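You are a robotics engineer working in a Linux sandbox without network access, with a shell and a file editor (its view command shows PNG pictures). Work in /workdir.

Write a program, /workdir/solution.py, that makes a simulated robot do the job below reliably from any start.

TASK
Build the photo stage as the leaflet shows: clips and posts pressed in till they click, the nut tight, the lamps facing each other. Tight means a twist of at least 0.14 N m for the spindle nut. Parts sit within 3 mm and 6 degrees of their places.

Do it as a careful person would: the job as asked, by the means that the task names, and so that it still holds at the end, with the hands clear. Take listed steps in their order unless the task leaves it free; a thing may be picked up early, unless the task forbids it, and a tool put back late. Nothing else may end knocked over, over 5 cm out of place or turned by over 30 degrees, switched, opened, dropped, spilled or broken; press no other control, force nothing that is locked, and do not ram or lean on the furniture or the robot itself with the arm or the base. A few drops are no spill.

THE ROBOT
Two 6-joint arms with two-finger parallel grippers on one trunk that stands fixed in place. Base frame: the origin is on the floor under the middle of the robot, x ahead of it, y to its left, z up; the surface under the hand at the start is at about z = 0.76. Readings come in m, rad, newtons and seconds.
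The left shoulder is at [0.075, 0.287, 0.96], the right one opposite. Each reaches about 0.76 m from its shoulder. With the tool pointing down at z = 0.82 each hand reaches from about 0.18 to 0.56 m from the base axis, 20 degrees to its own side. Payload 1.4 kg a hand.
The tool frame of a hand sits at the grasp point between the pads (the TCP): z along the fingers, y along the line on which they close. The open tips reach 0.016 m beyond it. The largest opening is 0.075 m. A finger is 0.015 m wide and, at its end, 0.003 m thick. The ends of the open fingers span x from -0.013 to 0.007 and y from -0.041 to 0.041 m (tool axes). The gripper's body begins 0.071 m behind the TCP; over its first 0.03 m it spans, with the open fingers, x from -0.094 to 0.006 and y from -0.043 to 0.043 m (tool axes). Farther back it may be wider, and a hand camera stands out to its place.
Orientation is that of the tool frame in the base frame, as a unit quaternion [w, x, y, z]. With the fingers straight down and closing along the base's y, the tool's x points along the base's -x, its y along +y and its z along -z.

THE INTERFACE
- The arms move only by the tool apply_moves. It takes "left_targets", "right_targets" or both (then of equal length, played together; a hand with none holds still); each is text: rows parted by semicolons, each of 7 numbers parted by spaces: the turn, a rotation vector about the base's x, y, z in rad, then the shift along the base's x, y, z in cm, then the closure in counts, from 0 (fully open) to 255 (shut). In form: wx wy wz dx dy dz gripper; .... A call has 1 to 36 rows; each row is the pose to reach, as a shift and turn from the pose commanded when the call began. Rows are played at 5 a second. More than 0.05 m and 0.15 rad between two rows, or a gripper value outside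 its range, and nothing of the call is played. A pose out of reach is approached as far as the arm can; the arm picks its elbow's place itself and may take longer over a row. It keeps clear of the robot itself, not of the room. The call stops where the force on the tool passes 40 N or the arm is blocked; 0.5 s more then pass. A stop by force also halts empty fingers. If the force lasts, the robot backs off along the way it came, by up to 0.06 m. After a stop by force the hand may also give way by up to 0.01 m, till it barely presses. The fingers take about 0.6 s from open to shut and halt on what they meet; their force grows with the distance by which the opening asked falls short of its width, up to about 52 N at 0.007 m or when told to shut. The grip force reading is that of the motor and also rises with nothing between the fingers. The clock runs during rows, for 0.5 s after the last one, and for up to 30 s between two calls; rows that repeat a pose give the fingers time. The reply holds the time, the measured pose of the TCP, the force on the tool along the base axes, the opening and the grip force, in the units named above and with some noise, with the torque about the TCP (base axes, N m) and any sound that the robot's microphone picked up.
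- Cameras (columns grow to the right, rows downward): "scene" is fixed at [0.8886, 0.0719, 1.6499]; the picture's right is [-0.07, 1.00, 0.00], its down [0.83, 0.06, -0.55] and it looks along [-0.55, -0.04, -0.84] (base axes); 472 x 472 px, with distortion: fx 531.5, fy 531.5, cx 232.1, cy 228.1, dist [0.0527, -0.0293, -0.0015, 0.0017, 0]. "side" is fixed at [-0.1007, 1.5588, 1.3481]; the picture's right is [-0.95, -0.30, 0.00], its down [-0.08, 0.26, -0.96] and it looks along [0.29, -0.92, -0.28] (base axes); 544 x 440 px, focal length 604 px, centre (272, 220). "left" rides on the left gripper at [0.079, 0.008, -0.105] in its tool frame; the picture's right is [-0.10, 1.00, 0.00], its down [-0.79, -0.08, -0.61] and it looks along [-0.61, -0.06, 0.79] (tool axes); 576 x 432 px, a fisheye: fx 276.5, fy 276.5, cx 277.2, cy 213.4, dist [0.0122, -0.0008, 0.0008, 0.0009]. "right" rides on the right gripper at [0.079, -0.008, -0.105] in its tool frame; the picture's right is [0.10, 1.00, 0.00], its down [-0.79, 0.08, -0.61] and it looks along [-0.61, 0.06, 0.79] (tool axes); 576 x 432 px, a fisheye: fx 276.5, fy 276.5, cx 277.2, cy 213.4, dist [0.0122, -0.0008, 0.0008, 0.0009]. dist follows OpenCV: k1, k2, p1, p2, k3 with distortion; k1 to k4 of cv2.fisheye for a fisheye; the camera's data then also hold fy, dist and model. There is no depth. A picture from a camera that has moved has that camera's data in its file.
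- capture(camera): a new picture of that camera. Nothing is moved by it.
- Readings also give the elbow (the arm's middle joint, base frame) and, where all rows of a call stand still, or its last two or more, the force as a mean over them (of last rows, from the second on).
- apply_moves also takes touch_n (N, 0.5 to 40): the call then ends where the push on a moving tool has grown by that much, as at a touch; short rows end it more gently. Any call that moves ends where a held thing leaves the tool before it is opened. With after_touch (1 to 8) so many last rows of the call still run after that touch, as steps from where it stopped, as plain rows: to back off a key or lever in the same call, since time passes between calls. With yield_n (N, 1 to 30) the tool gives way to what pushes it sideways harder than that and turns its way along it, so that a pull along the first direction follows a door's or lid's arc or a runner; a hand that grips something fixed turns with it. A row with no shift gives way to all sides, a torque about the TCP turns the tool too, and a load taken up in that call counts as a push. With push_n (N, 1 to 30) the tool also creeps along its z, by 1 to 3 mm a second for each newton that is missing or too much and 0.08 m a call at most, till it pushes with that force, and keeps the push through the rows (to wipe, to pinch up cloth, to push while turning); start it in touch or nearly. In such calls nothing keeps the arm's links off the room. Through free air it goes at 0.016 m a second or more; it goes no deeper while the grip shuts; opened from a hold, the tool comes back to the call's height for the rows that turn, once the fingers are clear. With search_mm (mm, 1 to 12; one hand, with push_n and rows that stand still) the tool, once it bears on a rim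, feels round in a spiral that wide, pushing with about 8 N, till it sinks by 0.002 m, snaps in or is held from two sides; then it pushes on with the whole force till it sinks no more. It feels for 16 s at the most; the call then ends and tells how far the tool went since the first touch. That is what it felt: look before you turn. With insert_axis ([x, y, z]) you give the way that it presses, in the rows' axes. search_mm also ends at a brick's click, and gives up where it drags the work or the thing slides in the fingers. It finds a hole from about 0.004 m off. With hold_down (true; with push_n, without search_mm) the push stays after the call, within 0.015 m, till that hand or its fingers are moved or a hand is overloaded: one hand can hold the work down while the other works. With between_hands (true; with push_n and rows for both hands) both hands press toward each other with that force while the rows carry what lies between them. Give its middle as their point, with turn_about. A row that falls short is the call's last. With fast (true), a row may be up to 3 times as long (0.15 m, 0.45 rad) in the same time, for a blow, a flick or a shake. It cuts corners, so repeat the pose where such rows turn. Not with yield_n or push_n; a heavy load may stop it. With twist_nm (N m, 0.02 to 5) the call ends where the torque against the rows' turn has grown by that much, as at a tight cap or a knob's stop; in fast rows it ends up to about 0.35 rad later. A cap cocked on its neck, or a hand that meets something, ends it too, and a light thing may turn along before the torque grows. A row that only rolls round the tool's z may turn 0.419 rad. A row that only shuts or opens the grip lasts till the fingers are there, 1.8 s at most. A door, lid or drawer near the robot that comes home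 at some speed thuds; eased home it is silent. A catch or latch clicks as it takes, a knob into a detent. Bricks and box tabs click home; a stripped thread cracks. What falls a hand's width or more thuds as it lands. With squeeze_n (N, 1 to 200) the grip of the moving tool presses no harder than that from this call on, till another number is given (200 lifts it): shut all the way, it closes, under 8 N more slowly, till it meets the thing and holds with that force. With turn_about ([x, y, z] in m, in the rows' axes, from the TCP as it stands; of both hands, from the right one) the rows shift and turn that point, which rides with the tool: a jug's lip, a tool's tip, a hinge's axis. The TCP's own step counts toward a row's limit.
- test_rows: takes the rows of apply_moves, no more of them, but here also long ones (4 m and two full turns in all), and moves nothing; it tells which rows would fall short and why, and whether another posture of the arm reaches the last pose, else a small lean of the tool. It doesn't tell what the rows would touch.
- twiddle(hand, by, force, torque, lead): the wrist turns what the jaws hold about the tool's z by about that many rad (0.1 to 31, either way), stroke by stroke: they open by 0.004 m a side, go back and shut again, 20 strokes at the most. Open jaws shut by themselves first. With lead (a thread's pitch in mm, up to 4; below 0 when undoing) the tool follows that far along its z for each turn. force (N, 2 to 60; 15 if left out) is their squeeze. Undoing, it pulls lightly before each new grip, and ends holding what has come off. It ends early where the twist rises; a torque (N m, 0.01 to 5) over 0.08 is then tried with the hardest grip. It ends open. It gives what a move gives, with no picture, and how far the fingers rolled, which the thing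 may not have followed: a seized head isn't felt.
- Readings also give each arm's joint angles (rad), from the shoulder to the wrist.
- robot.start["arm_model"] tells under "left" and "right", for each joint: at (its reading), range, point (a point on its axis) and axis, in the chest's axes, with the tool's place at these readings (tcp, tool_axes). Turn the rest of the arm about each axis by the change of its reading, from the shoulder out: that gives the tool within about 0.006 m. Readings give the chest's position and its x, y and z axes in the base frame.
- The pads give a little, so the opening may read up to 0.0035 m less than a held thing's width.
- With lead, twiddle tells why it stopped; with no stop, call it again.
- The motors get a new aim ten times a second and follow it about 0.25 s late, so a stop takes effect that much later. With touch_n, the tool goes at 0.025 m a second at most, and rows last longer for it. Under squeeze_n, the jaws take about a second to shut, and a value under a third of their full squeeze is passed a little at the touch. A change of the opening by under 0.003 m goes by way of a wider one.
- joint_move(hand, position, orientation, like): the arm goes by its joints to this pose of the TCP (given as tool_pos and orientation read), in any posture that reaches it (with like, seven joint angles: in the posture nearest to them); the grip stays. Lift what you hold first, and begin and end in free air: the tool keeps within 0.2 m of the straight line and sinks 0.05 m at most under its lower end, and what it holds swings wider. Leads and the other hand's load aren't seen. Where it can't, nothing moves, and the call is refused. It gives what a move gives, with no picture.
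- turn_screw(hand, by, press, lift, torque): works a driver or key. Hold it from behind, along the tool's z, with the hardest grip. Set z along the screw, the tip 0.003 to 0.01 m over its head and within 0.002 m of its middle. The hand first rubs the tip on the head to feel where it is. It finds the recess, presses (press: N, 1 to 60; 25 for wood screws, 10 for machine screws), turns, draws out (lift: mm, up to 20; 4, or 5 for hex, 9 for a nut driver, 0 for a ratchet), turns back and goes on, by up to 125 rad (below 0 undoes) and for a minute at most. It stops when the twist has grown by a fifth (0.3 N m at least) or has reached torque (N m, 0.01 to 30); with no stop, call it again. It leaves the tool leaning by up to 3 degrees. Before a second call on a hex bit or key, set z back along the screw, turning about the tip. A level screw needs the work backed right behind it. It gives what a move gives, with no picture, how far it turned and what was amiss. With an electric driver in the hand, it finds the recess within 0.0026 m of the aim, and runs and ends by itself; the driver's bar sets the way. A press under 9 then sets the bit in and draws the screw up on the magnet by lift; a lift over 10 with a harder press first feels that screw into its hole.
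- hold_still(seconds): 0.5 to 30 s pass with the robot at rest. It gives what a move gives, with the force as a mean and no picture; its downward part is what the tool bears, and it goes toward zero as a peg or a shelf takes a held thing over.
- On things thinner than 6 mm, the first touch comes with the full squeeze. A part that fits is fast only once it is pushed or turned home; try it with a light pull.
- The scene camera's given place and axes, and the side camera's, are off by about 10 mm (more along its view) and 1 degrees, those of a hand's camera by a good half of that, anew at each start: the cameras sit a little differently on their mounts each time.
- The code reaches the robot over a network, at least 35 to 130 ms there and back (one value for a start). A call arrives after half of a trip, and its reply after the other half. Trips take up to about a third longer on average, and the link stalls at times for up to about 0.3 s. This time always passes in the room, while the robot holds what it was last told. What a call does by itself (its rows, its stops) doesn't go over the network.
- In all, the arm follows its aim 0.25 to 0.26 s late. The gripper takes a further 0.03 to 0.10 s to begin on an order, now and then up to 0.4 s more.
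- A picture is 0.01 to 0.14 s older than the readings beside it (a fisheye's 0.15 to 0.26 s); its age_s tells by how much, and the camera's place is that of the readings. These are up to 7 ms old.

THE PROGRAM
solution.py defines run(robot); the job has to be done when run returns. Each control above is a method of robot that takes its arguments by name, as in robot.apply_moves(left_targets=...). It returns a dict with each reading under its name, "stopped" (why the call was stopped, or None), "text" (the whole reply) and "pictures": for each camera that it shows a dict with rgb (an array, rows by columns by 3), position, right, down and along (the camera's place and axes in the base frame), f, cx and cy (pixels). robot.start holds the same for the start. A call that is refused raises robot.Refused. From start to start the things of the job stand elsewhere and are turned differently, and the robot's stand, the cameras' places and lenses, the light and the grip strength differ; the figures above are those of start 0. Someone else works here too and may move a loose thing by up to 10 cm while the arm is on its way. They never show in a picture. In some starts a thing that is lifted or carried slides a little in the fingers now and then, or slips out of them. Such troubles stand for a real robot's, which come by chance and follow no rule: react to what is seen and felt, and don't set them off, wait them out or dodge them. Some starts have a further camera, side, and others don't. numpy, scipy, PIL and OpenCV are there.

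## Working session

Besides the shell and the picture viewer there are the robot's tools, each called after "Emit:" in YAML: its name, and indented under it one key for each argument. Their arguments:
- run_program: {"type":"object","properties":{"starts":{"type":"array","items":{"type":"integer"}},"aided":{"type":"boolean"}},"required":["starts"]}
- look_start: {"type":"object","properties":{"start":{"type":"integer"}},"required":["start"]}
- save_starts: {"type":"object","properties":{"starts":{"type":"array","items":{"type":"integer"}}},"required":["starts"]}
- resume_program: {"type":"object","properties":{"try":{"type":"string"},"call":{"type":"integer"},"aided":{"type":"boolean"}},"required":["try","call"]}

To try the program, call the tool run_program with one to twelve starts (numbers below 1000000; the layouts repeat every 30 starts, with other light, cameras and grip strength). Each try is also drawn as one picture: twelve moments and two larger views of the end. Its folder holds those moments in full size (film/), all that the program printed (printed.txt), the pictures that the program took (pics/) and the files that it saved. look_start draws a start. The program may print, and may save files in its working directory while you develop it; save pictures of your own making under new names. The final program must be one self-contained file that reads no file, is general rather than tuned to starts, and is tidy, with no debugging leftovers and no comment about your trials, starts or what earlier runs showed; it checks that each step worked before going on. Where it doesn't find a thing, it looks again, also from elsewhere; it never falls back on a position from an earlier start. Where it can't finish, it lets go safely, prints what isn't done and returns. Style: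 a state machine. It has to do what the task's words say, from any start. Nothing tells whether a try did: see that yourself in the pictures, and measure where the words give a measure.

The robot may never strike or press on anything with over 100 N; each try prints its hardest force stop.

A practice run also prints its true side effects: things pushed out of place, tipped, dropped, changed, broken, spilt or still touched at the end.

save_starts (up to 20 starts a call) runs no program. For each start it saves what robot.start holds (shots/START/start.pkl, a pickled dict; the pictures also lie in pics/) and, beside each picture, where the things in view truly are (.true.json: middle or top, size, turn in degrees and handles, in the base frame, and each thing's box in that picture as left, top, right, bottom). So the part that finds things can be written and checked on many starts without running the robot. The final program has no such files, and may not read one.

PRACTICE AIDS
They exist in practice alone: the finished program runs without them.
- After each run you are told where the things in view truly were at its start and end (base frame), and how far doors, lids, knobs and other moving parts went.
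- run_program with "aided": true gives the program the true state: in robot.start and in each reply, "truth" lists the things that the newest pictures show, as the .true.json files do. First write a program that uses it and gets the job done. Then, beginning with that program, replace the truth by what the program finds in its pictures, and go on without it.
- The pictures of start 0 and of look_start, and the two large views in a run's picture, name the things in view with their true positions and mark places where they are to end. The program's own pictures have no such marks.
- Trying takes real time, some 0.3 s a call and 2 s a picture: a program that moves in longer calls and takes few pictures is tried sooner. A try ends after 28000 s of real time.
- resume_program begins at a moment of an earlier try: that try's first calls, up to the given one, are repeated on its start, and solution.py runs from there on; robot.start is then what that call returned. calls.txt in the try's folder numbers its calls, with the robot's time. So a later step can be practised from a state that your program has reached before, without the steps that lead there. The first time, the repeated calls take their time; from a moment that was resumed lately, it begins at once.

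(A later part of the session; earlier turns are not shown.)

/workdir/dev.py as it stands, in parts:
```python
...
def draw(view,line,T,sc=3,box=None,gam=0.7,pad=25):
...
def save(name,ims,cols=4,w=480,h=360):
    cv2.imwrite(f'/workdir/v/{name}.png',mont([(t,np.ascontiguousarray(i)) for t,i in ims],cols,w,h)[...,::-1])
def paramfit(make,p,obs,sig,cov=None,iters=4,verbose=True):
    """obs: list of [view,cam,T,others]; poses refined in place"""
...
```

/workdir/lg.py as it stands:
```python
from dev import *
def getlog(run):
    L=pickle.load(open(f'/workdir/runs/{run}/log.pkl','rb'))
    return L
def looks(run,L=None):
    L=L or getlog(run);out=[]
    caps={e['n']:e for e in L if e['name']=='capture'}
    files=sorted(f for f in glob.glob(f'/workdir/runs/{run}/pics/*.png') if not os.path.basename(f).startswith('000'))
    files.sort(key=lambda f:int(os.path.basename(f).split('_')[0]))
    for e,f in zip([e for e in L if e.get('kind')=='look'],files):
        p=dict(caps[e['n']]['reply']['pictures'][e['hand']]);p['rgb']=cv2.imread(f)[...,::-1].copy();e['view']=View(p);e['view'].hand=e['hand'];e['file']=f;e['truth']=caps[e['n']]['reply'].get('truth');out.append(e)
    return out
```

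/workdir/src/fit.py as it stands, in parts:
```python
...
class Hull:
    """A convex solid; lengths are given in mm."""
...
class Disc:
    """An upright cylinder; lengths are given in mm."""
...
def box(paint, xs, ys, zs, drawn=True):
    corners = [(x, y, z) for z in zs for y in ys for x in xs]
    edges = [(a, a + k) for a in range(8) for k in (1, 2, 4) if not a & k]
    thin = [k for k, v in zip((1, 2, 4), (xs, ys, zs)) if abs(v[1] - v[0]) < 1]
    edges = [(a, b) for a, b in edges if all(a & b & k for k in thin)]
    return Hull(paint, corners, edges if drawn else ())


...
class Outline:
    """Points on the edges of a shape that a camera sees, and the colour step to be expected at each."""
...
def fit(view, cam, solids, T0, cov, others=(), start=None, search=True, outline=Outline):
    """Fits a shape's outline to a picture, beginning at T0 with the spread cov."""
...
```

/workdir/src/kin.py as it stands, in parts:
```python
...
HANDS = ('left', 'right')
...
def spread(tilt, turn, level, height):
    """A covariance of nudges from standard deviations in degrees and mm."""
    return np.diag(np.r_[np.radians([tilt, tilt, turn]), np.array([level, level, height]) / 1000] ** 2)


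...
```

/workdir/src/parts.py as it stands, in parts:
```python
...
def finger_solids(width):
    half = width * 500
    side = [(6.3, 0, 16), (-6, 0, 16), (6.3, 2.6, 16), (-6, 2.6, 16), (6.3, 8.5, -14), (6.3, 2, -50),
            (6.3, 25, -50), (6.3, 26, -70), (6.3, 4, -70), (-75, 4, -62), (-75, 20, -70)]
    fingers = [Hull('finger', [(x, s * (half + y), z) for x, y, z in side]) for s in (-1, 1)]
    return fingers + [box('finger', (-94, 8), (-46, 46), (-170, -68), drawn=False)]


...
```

View /workdir/v/a.png

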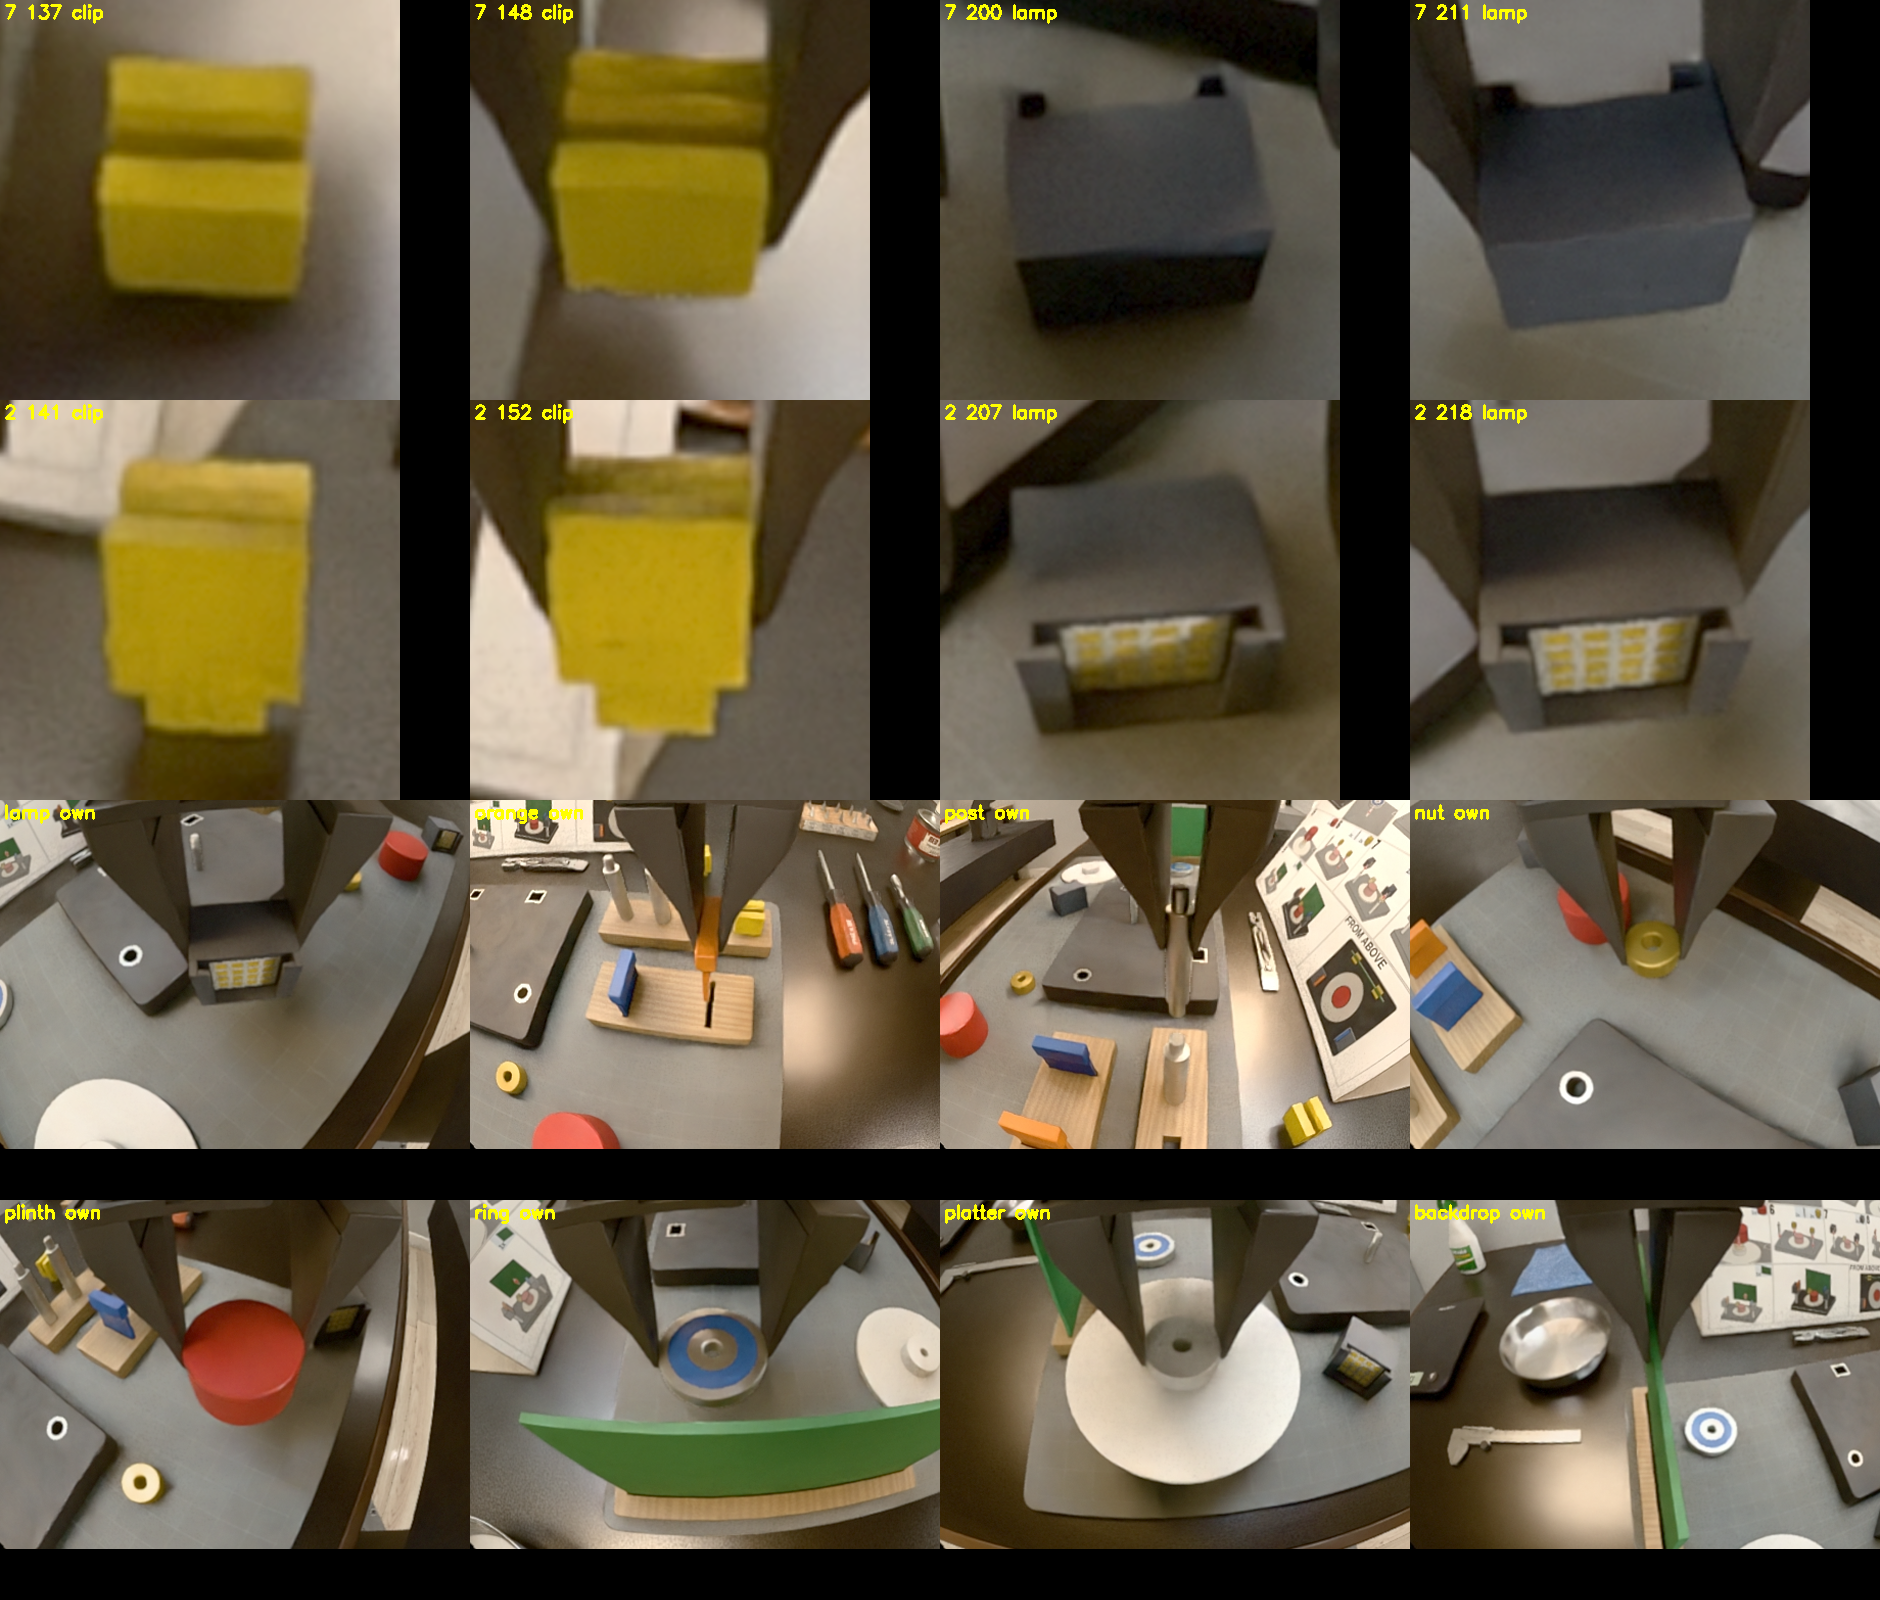

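```bash
cd /workdir && cat > h1.py <<'E'
from lg import *
def prism(paint,profile,ys,axis=1):
    n=len(profile)
    C=[(a,y,z) if axis==1 else (y,a,z) for y in ys for a,z in profile]
    E=[(i+k,(i+1)%n+k) for i in range(n) for k in (0,n)]+[(i,i+n) for i in range(n)]
    return Hull(paint,C,E)
def clip(p):
    fx,fy,fz,bx,by,sl,vz,vy,sz=p
    return [box('yellow',(-bx,bx),(-by,by),(fz,sz)),box('yellow',(-fx,fx),(-fy,fy),(0,fz))]+[prism('yellow',[(s*sl,sz),(s*by,sz),(s*by,34),(s*vy,34),(s*sl,vz)],(-bx,bx),0) for s in(-1,1)]
def lamp(p):
    a,b,c,d,f,l,z0,z1,r=p
    S=[box('slate',(-18,a),(-23,23),(0,36)),box('slate',(a,18),(-23,23),(0,f)),box('lens',(a,a+.1),(-l,l),(z0,z1)),Disc('black',r,-.05,0)]
    for s in(-1,1): S+=[box('slate',(a,b),(s*c,s*23),(f,36)),box('slate',(b,18),(s*d,s*23),(f,36))]
    return S
def orange(p):
    a,b,c,d,e=p
    return [box('orange',(-a,a),(-b,b),(0,c)),box('orange',(-d,d),(-e,e),(c,51))]
def post(p):
    a,b,c,d,e=p
    return [Disc('steel',a,b,c),Disc('steel',d,0,b),Disc('steel',e,c,85)]
def nut(p): return [Disc('brass',p[0],0,12),Disc('black',p[1],12,12.05),Disc('black',p[1],-.05,0)]
def ring(p): return [Disc('steel',26,0,10),Disc('blue',p[0],10,10.03),Disc('white',p[1],10,10.06),Disc('black',p[2],10,10.09)]
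def platter(p): return [Disc('white',60,0,p[0]),Disc('white',p[1],p[0],17),Disc('black',p[2],17,17.05),Disc('black',p[2],-.05,0)]
def plinth(p): return [Disc('red',p[0],0,p[1]),Disc('black',p[2],-.05,0)]
P0=dict(clip=[8,5,11,12,10,1.8,28,5,17],lamp=[11,16,19.5,14.5,3,15,4,34,4.4],orange=[2,19,37,5,19],post=[7,13,73,5,4],nut=[13,4.5],ring=[21.5,12,4.5],platter=[5,18,4.4],plinth=[27,33,18.3])
ALL=[e for r in('007_start7','007_start2') for e in looks(r)]
ims=[]
for k in sys.argv[1].split(','):
    make=globals()[k];O=[]
    for e in ALL:
        if e['tag'].split()[0]!=k: continue
        th=min([t for t in e['things'] if t[0]==k],key=lambda t:min(np.linalg.norm(t[4][:3,3]-T[:3,3]) for T in e['tools'].values()))
        oth=[(finger_solids(e['arms'][h]['width']),e['tools'][h]) for h in HANDS]
        m=fit(e['view'],e['cam'],make(P0[k]),th[4],spread(1.5,1.5,2,2),oth)
        if m.quality>.4: O.append([e['view'],e['cam'],m.T,oth,m.T,e['tag'],th[4]])
        else: print('skip',e['tag'],m.quality)
    print(k);p=paramfit(make,P0[k],O,1.5,cov=spread(3,3,5,5))
    for o in O:
        ims.append((o[5],draw(o[0],Outline(o[0],o[1],make(p),o[2],o[3]),o[2],4,pad=10)))
save('a',ims,6,320,320)
E
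python h1.py orange,post,nut,ring,platter,plinth; python h1.py clip,lamp
```

```text
orange
p [ 1.65 19.1  37.46  4.83 18.65] 
sd [0.01 0.03 0.04 0.01 0.03] q [0.9  0.88 0.99 0.91 0.87 0.91 0.9  0.92 0.84 0.9  0.8  0.87 0.81 0.87]
post
p [ 7.06 12.88 73.54  5.03  3.91] 
sd [0.01 0.04 0.05 0.02 0.02] q [0.77 0.7  0.73 0.88 0.83 0.89 0.66 0.71 0.88 0.83 0.79 0.85]
nut
p [13.2  4.5] 
sd [0.04 0.02] q [0.9  0.95 0.82 0.92 0.8  0.65 1.   0.97 0.93 0.84 0.76 0.7 ]
skip ring pre 0.042483660130718956
ring
p [21.17 12.1   4.9 ] 
sd [0.01 0.01 0.03] q [0.95 0.94 0.94 0.83 0.8  0.71 0.82 0.9  0.78]
skip platter show 0.2902246508803885
skip platter show 0.3327239488117002
platter
p [ 4.91 18.01  4.45] 
sd [0.03 0.03 0.02] q [0.99 0.97 0.92 0.85 0.45 0.98 0.95 0.93 0.82 0.46]
plinth
p [27.5  31.9  18.61] 
sd [0.37 0.44 0.25] q [1.   0.98 0.98 0.9  0.77]
clip
p [ 8.08  5.06 10.89 12.13 10.06  1.84 28.18  3.68 16.81] 
sd [0.02 0.01 0.02 0.01 0.01 0.05 1.3  0.04 0.05] q [0.97 0.99 0.96 0.83 0.87 0.84 0.86 0.99 1.   0.98 0.95 0.85 0.73 0.93 0.76 1.  ]
lamp
p [11.07 16.15 20.11 14.58  2.86 15.1   4.98 33.2   4.28] 
sd [0.02 0.05 0.04 0.01 0.02 0.01 0.02 0.02 0.01] q [0.72 0.8  0.87 0.88 0.85 0.83 0.93 0.9  0.79 0.73 0.85 0.8  0.82 0.84 0.92 0.93]
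```

View /workdir/v/a.png

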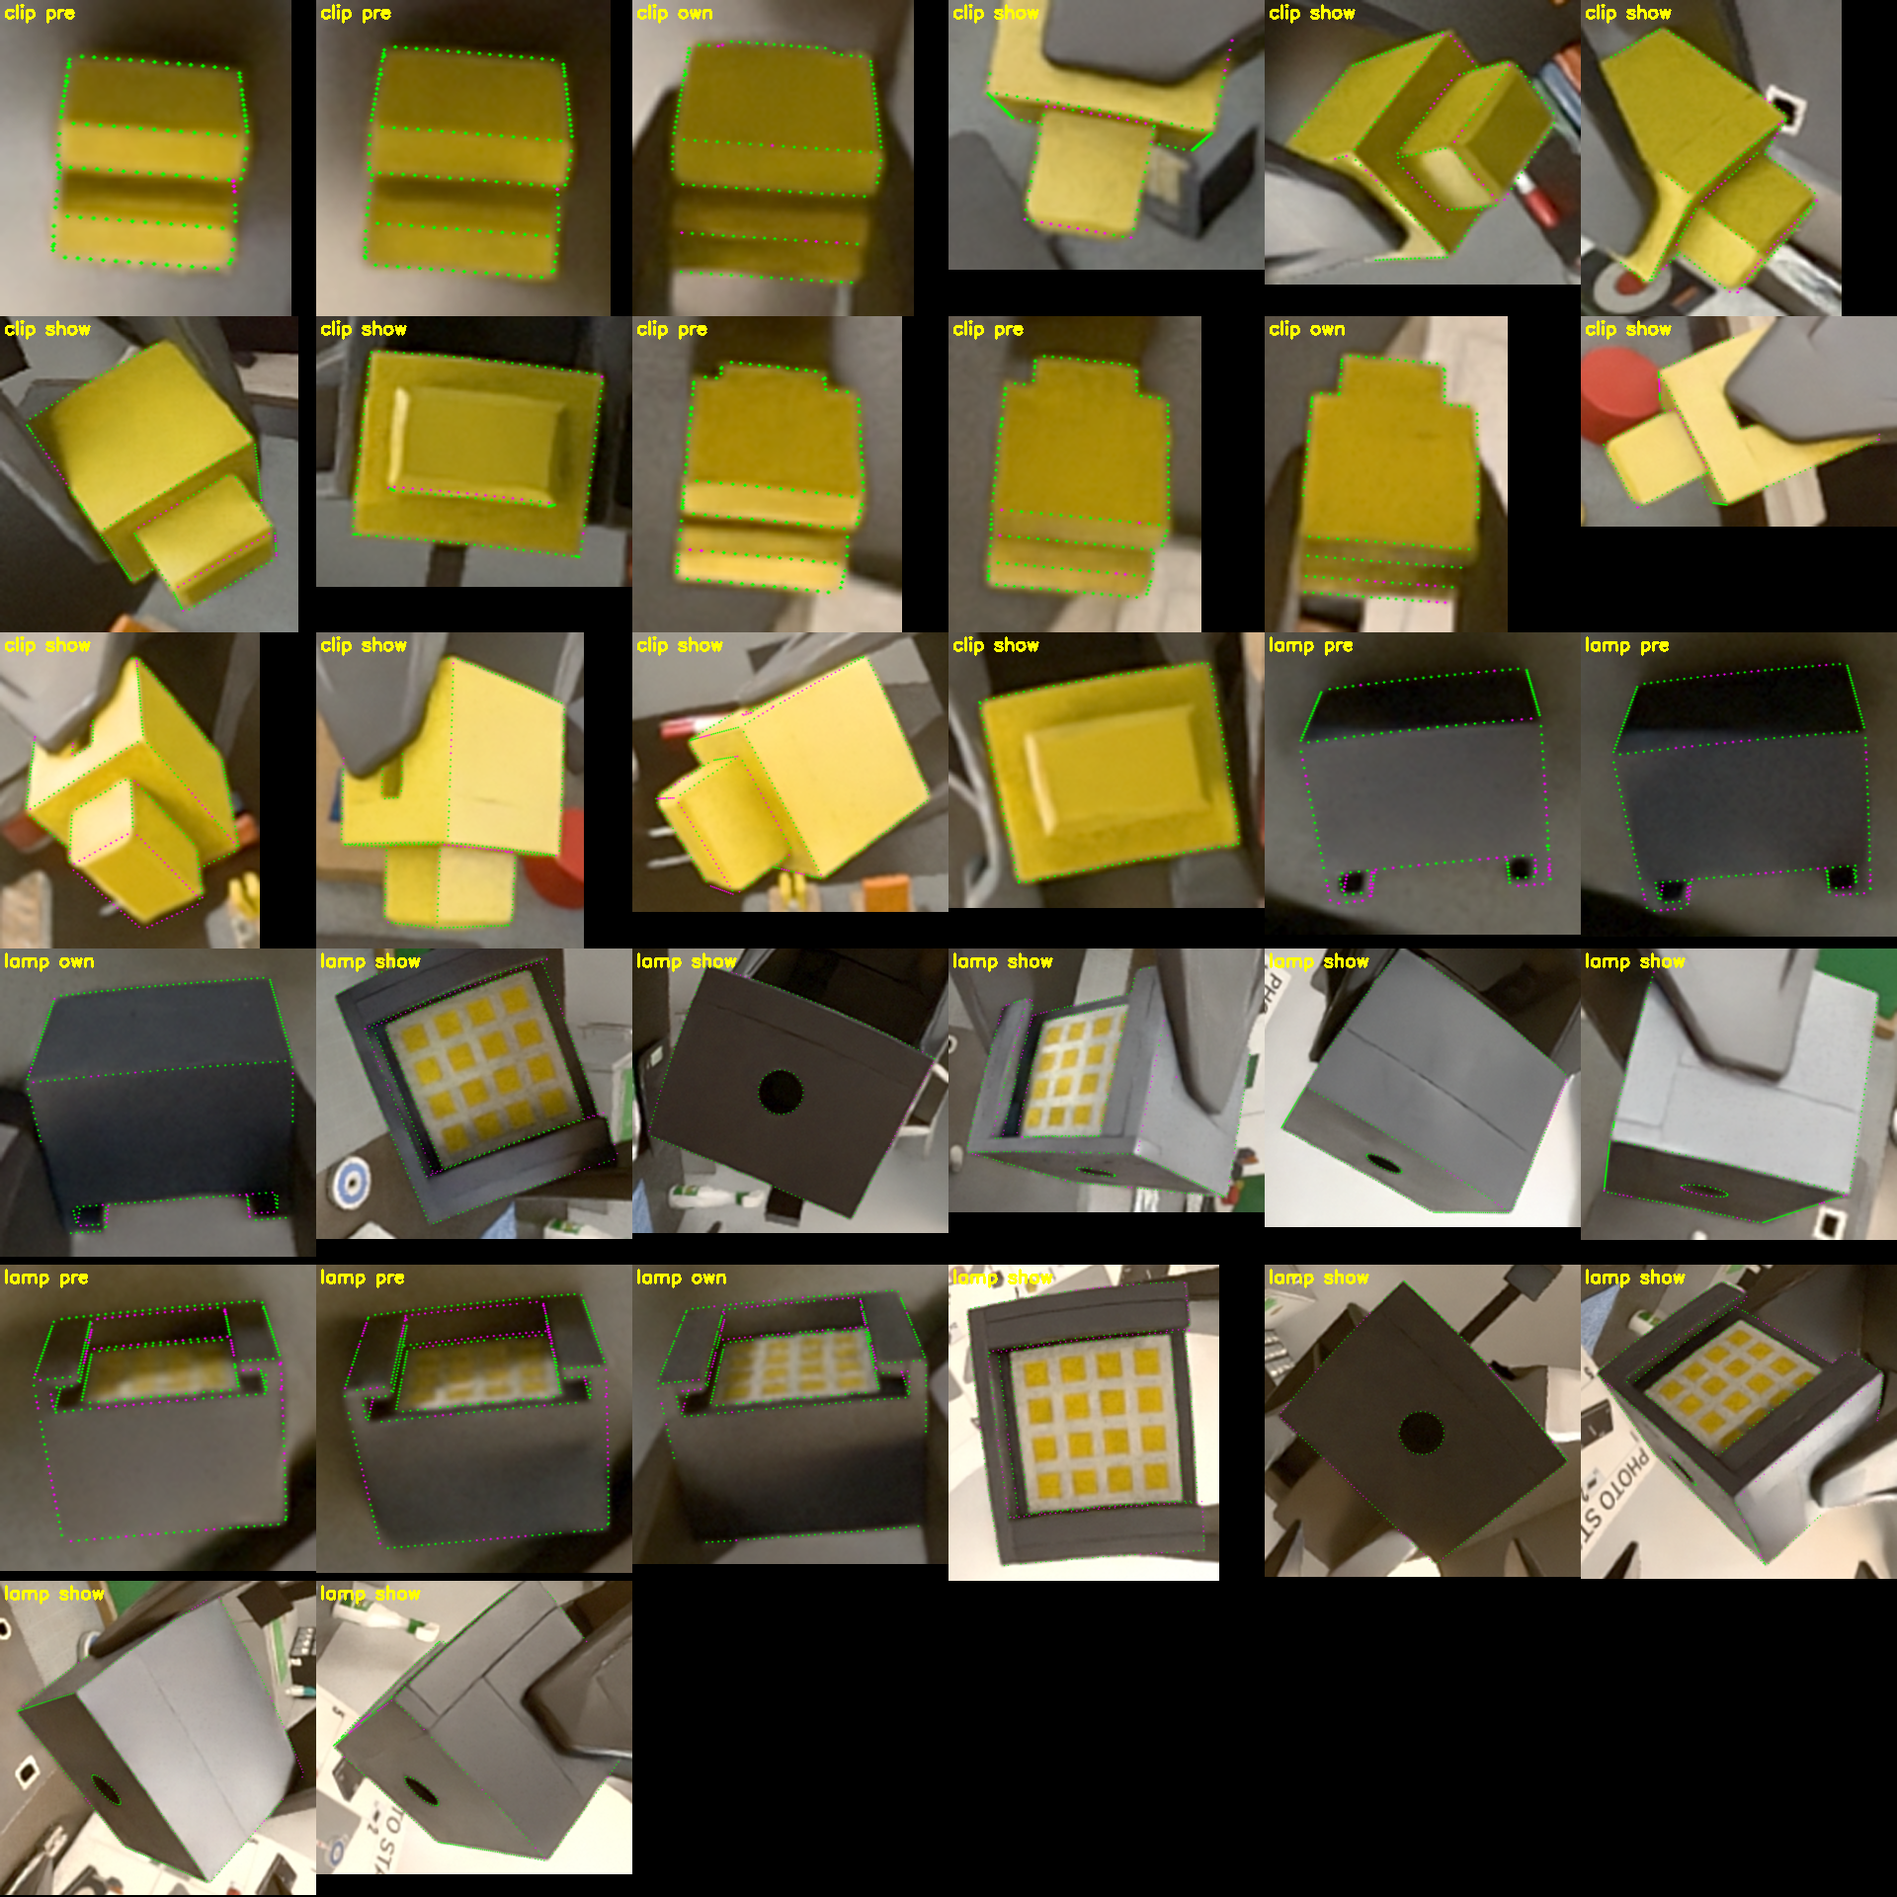

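```bash
cd /workdir; ls; wc -l src/*.py; cat build.sh
```

```text
build.sh
crop.py
dev.py
fake.py
g1.pkl
g1.py
g10.py
g11.py
g2.py
g3.py
g4.py
g5.py
g6.pkl
g6.py
g7.py
g8.pkl
g8.py
g9.py
h1.py
k1.py
lg.py
log.pkl
m2.py
mont.py
pics
plot.py
runs
sh.py
shots
solution.py
src
start0
t1.py
tt.py
v
  100 src/arm.py
   81 src/body.py
   69 src/cam.py
   47 src/e1.py
   49 src/e2.py
  103 src/e3.py
   31 src/e4.py
   59 src/find.py
  272 src/fit.py
  186 src/kin.py
   48 src/parts.py
   38 src/rec.py
  125 src/room.py
   91 src/survey.py
  162 src/world.py
 1461 total
#!/bin/bash
cd /workdir/src; cat kin.py cam.py fit.py parts.py arm.py world.py find.py room.py body.py survey.py $(for f in "$@"; do echo $f.py; done) > ../solution.py; cd ..; python -c "import solution"
```

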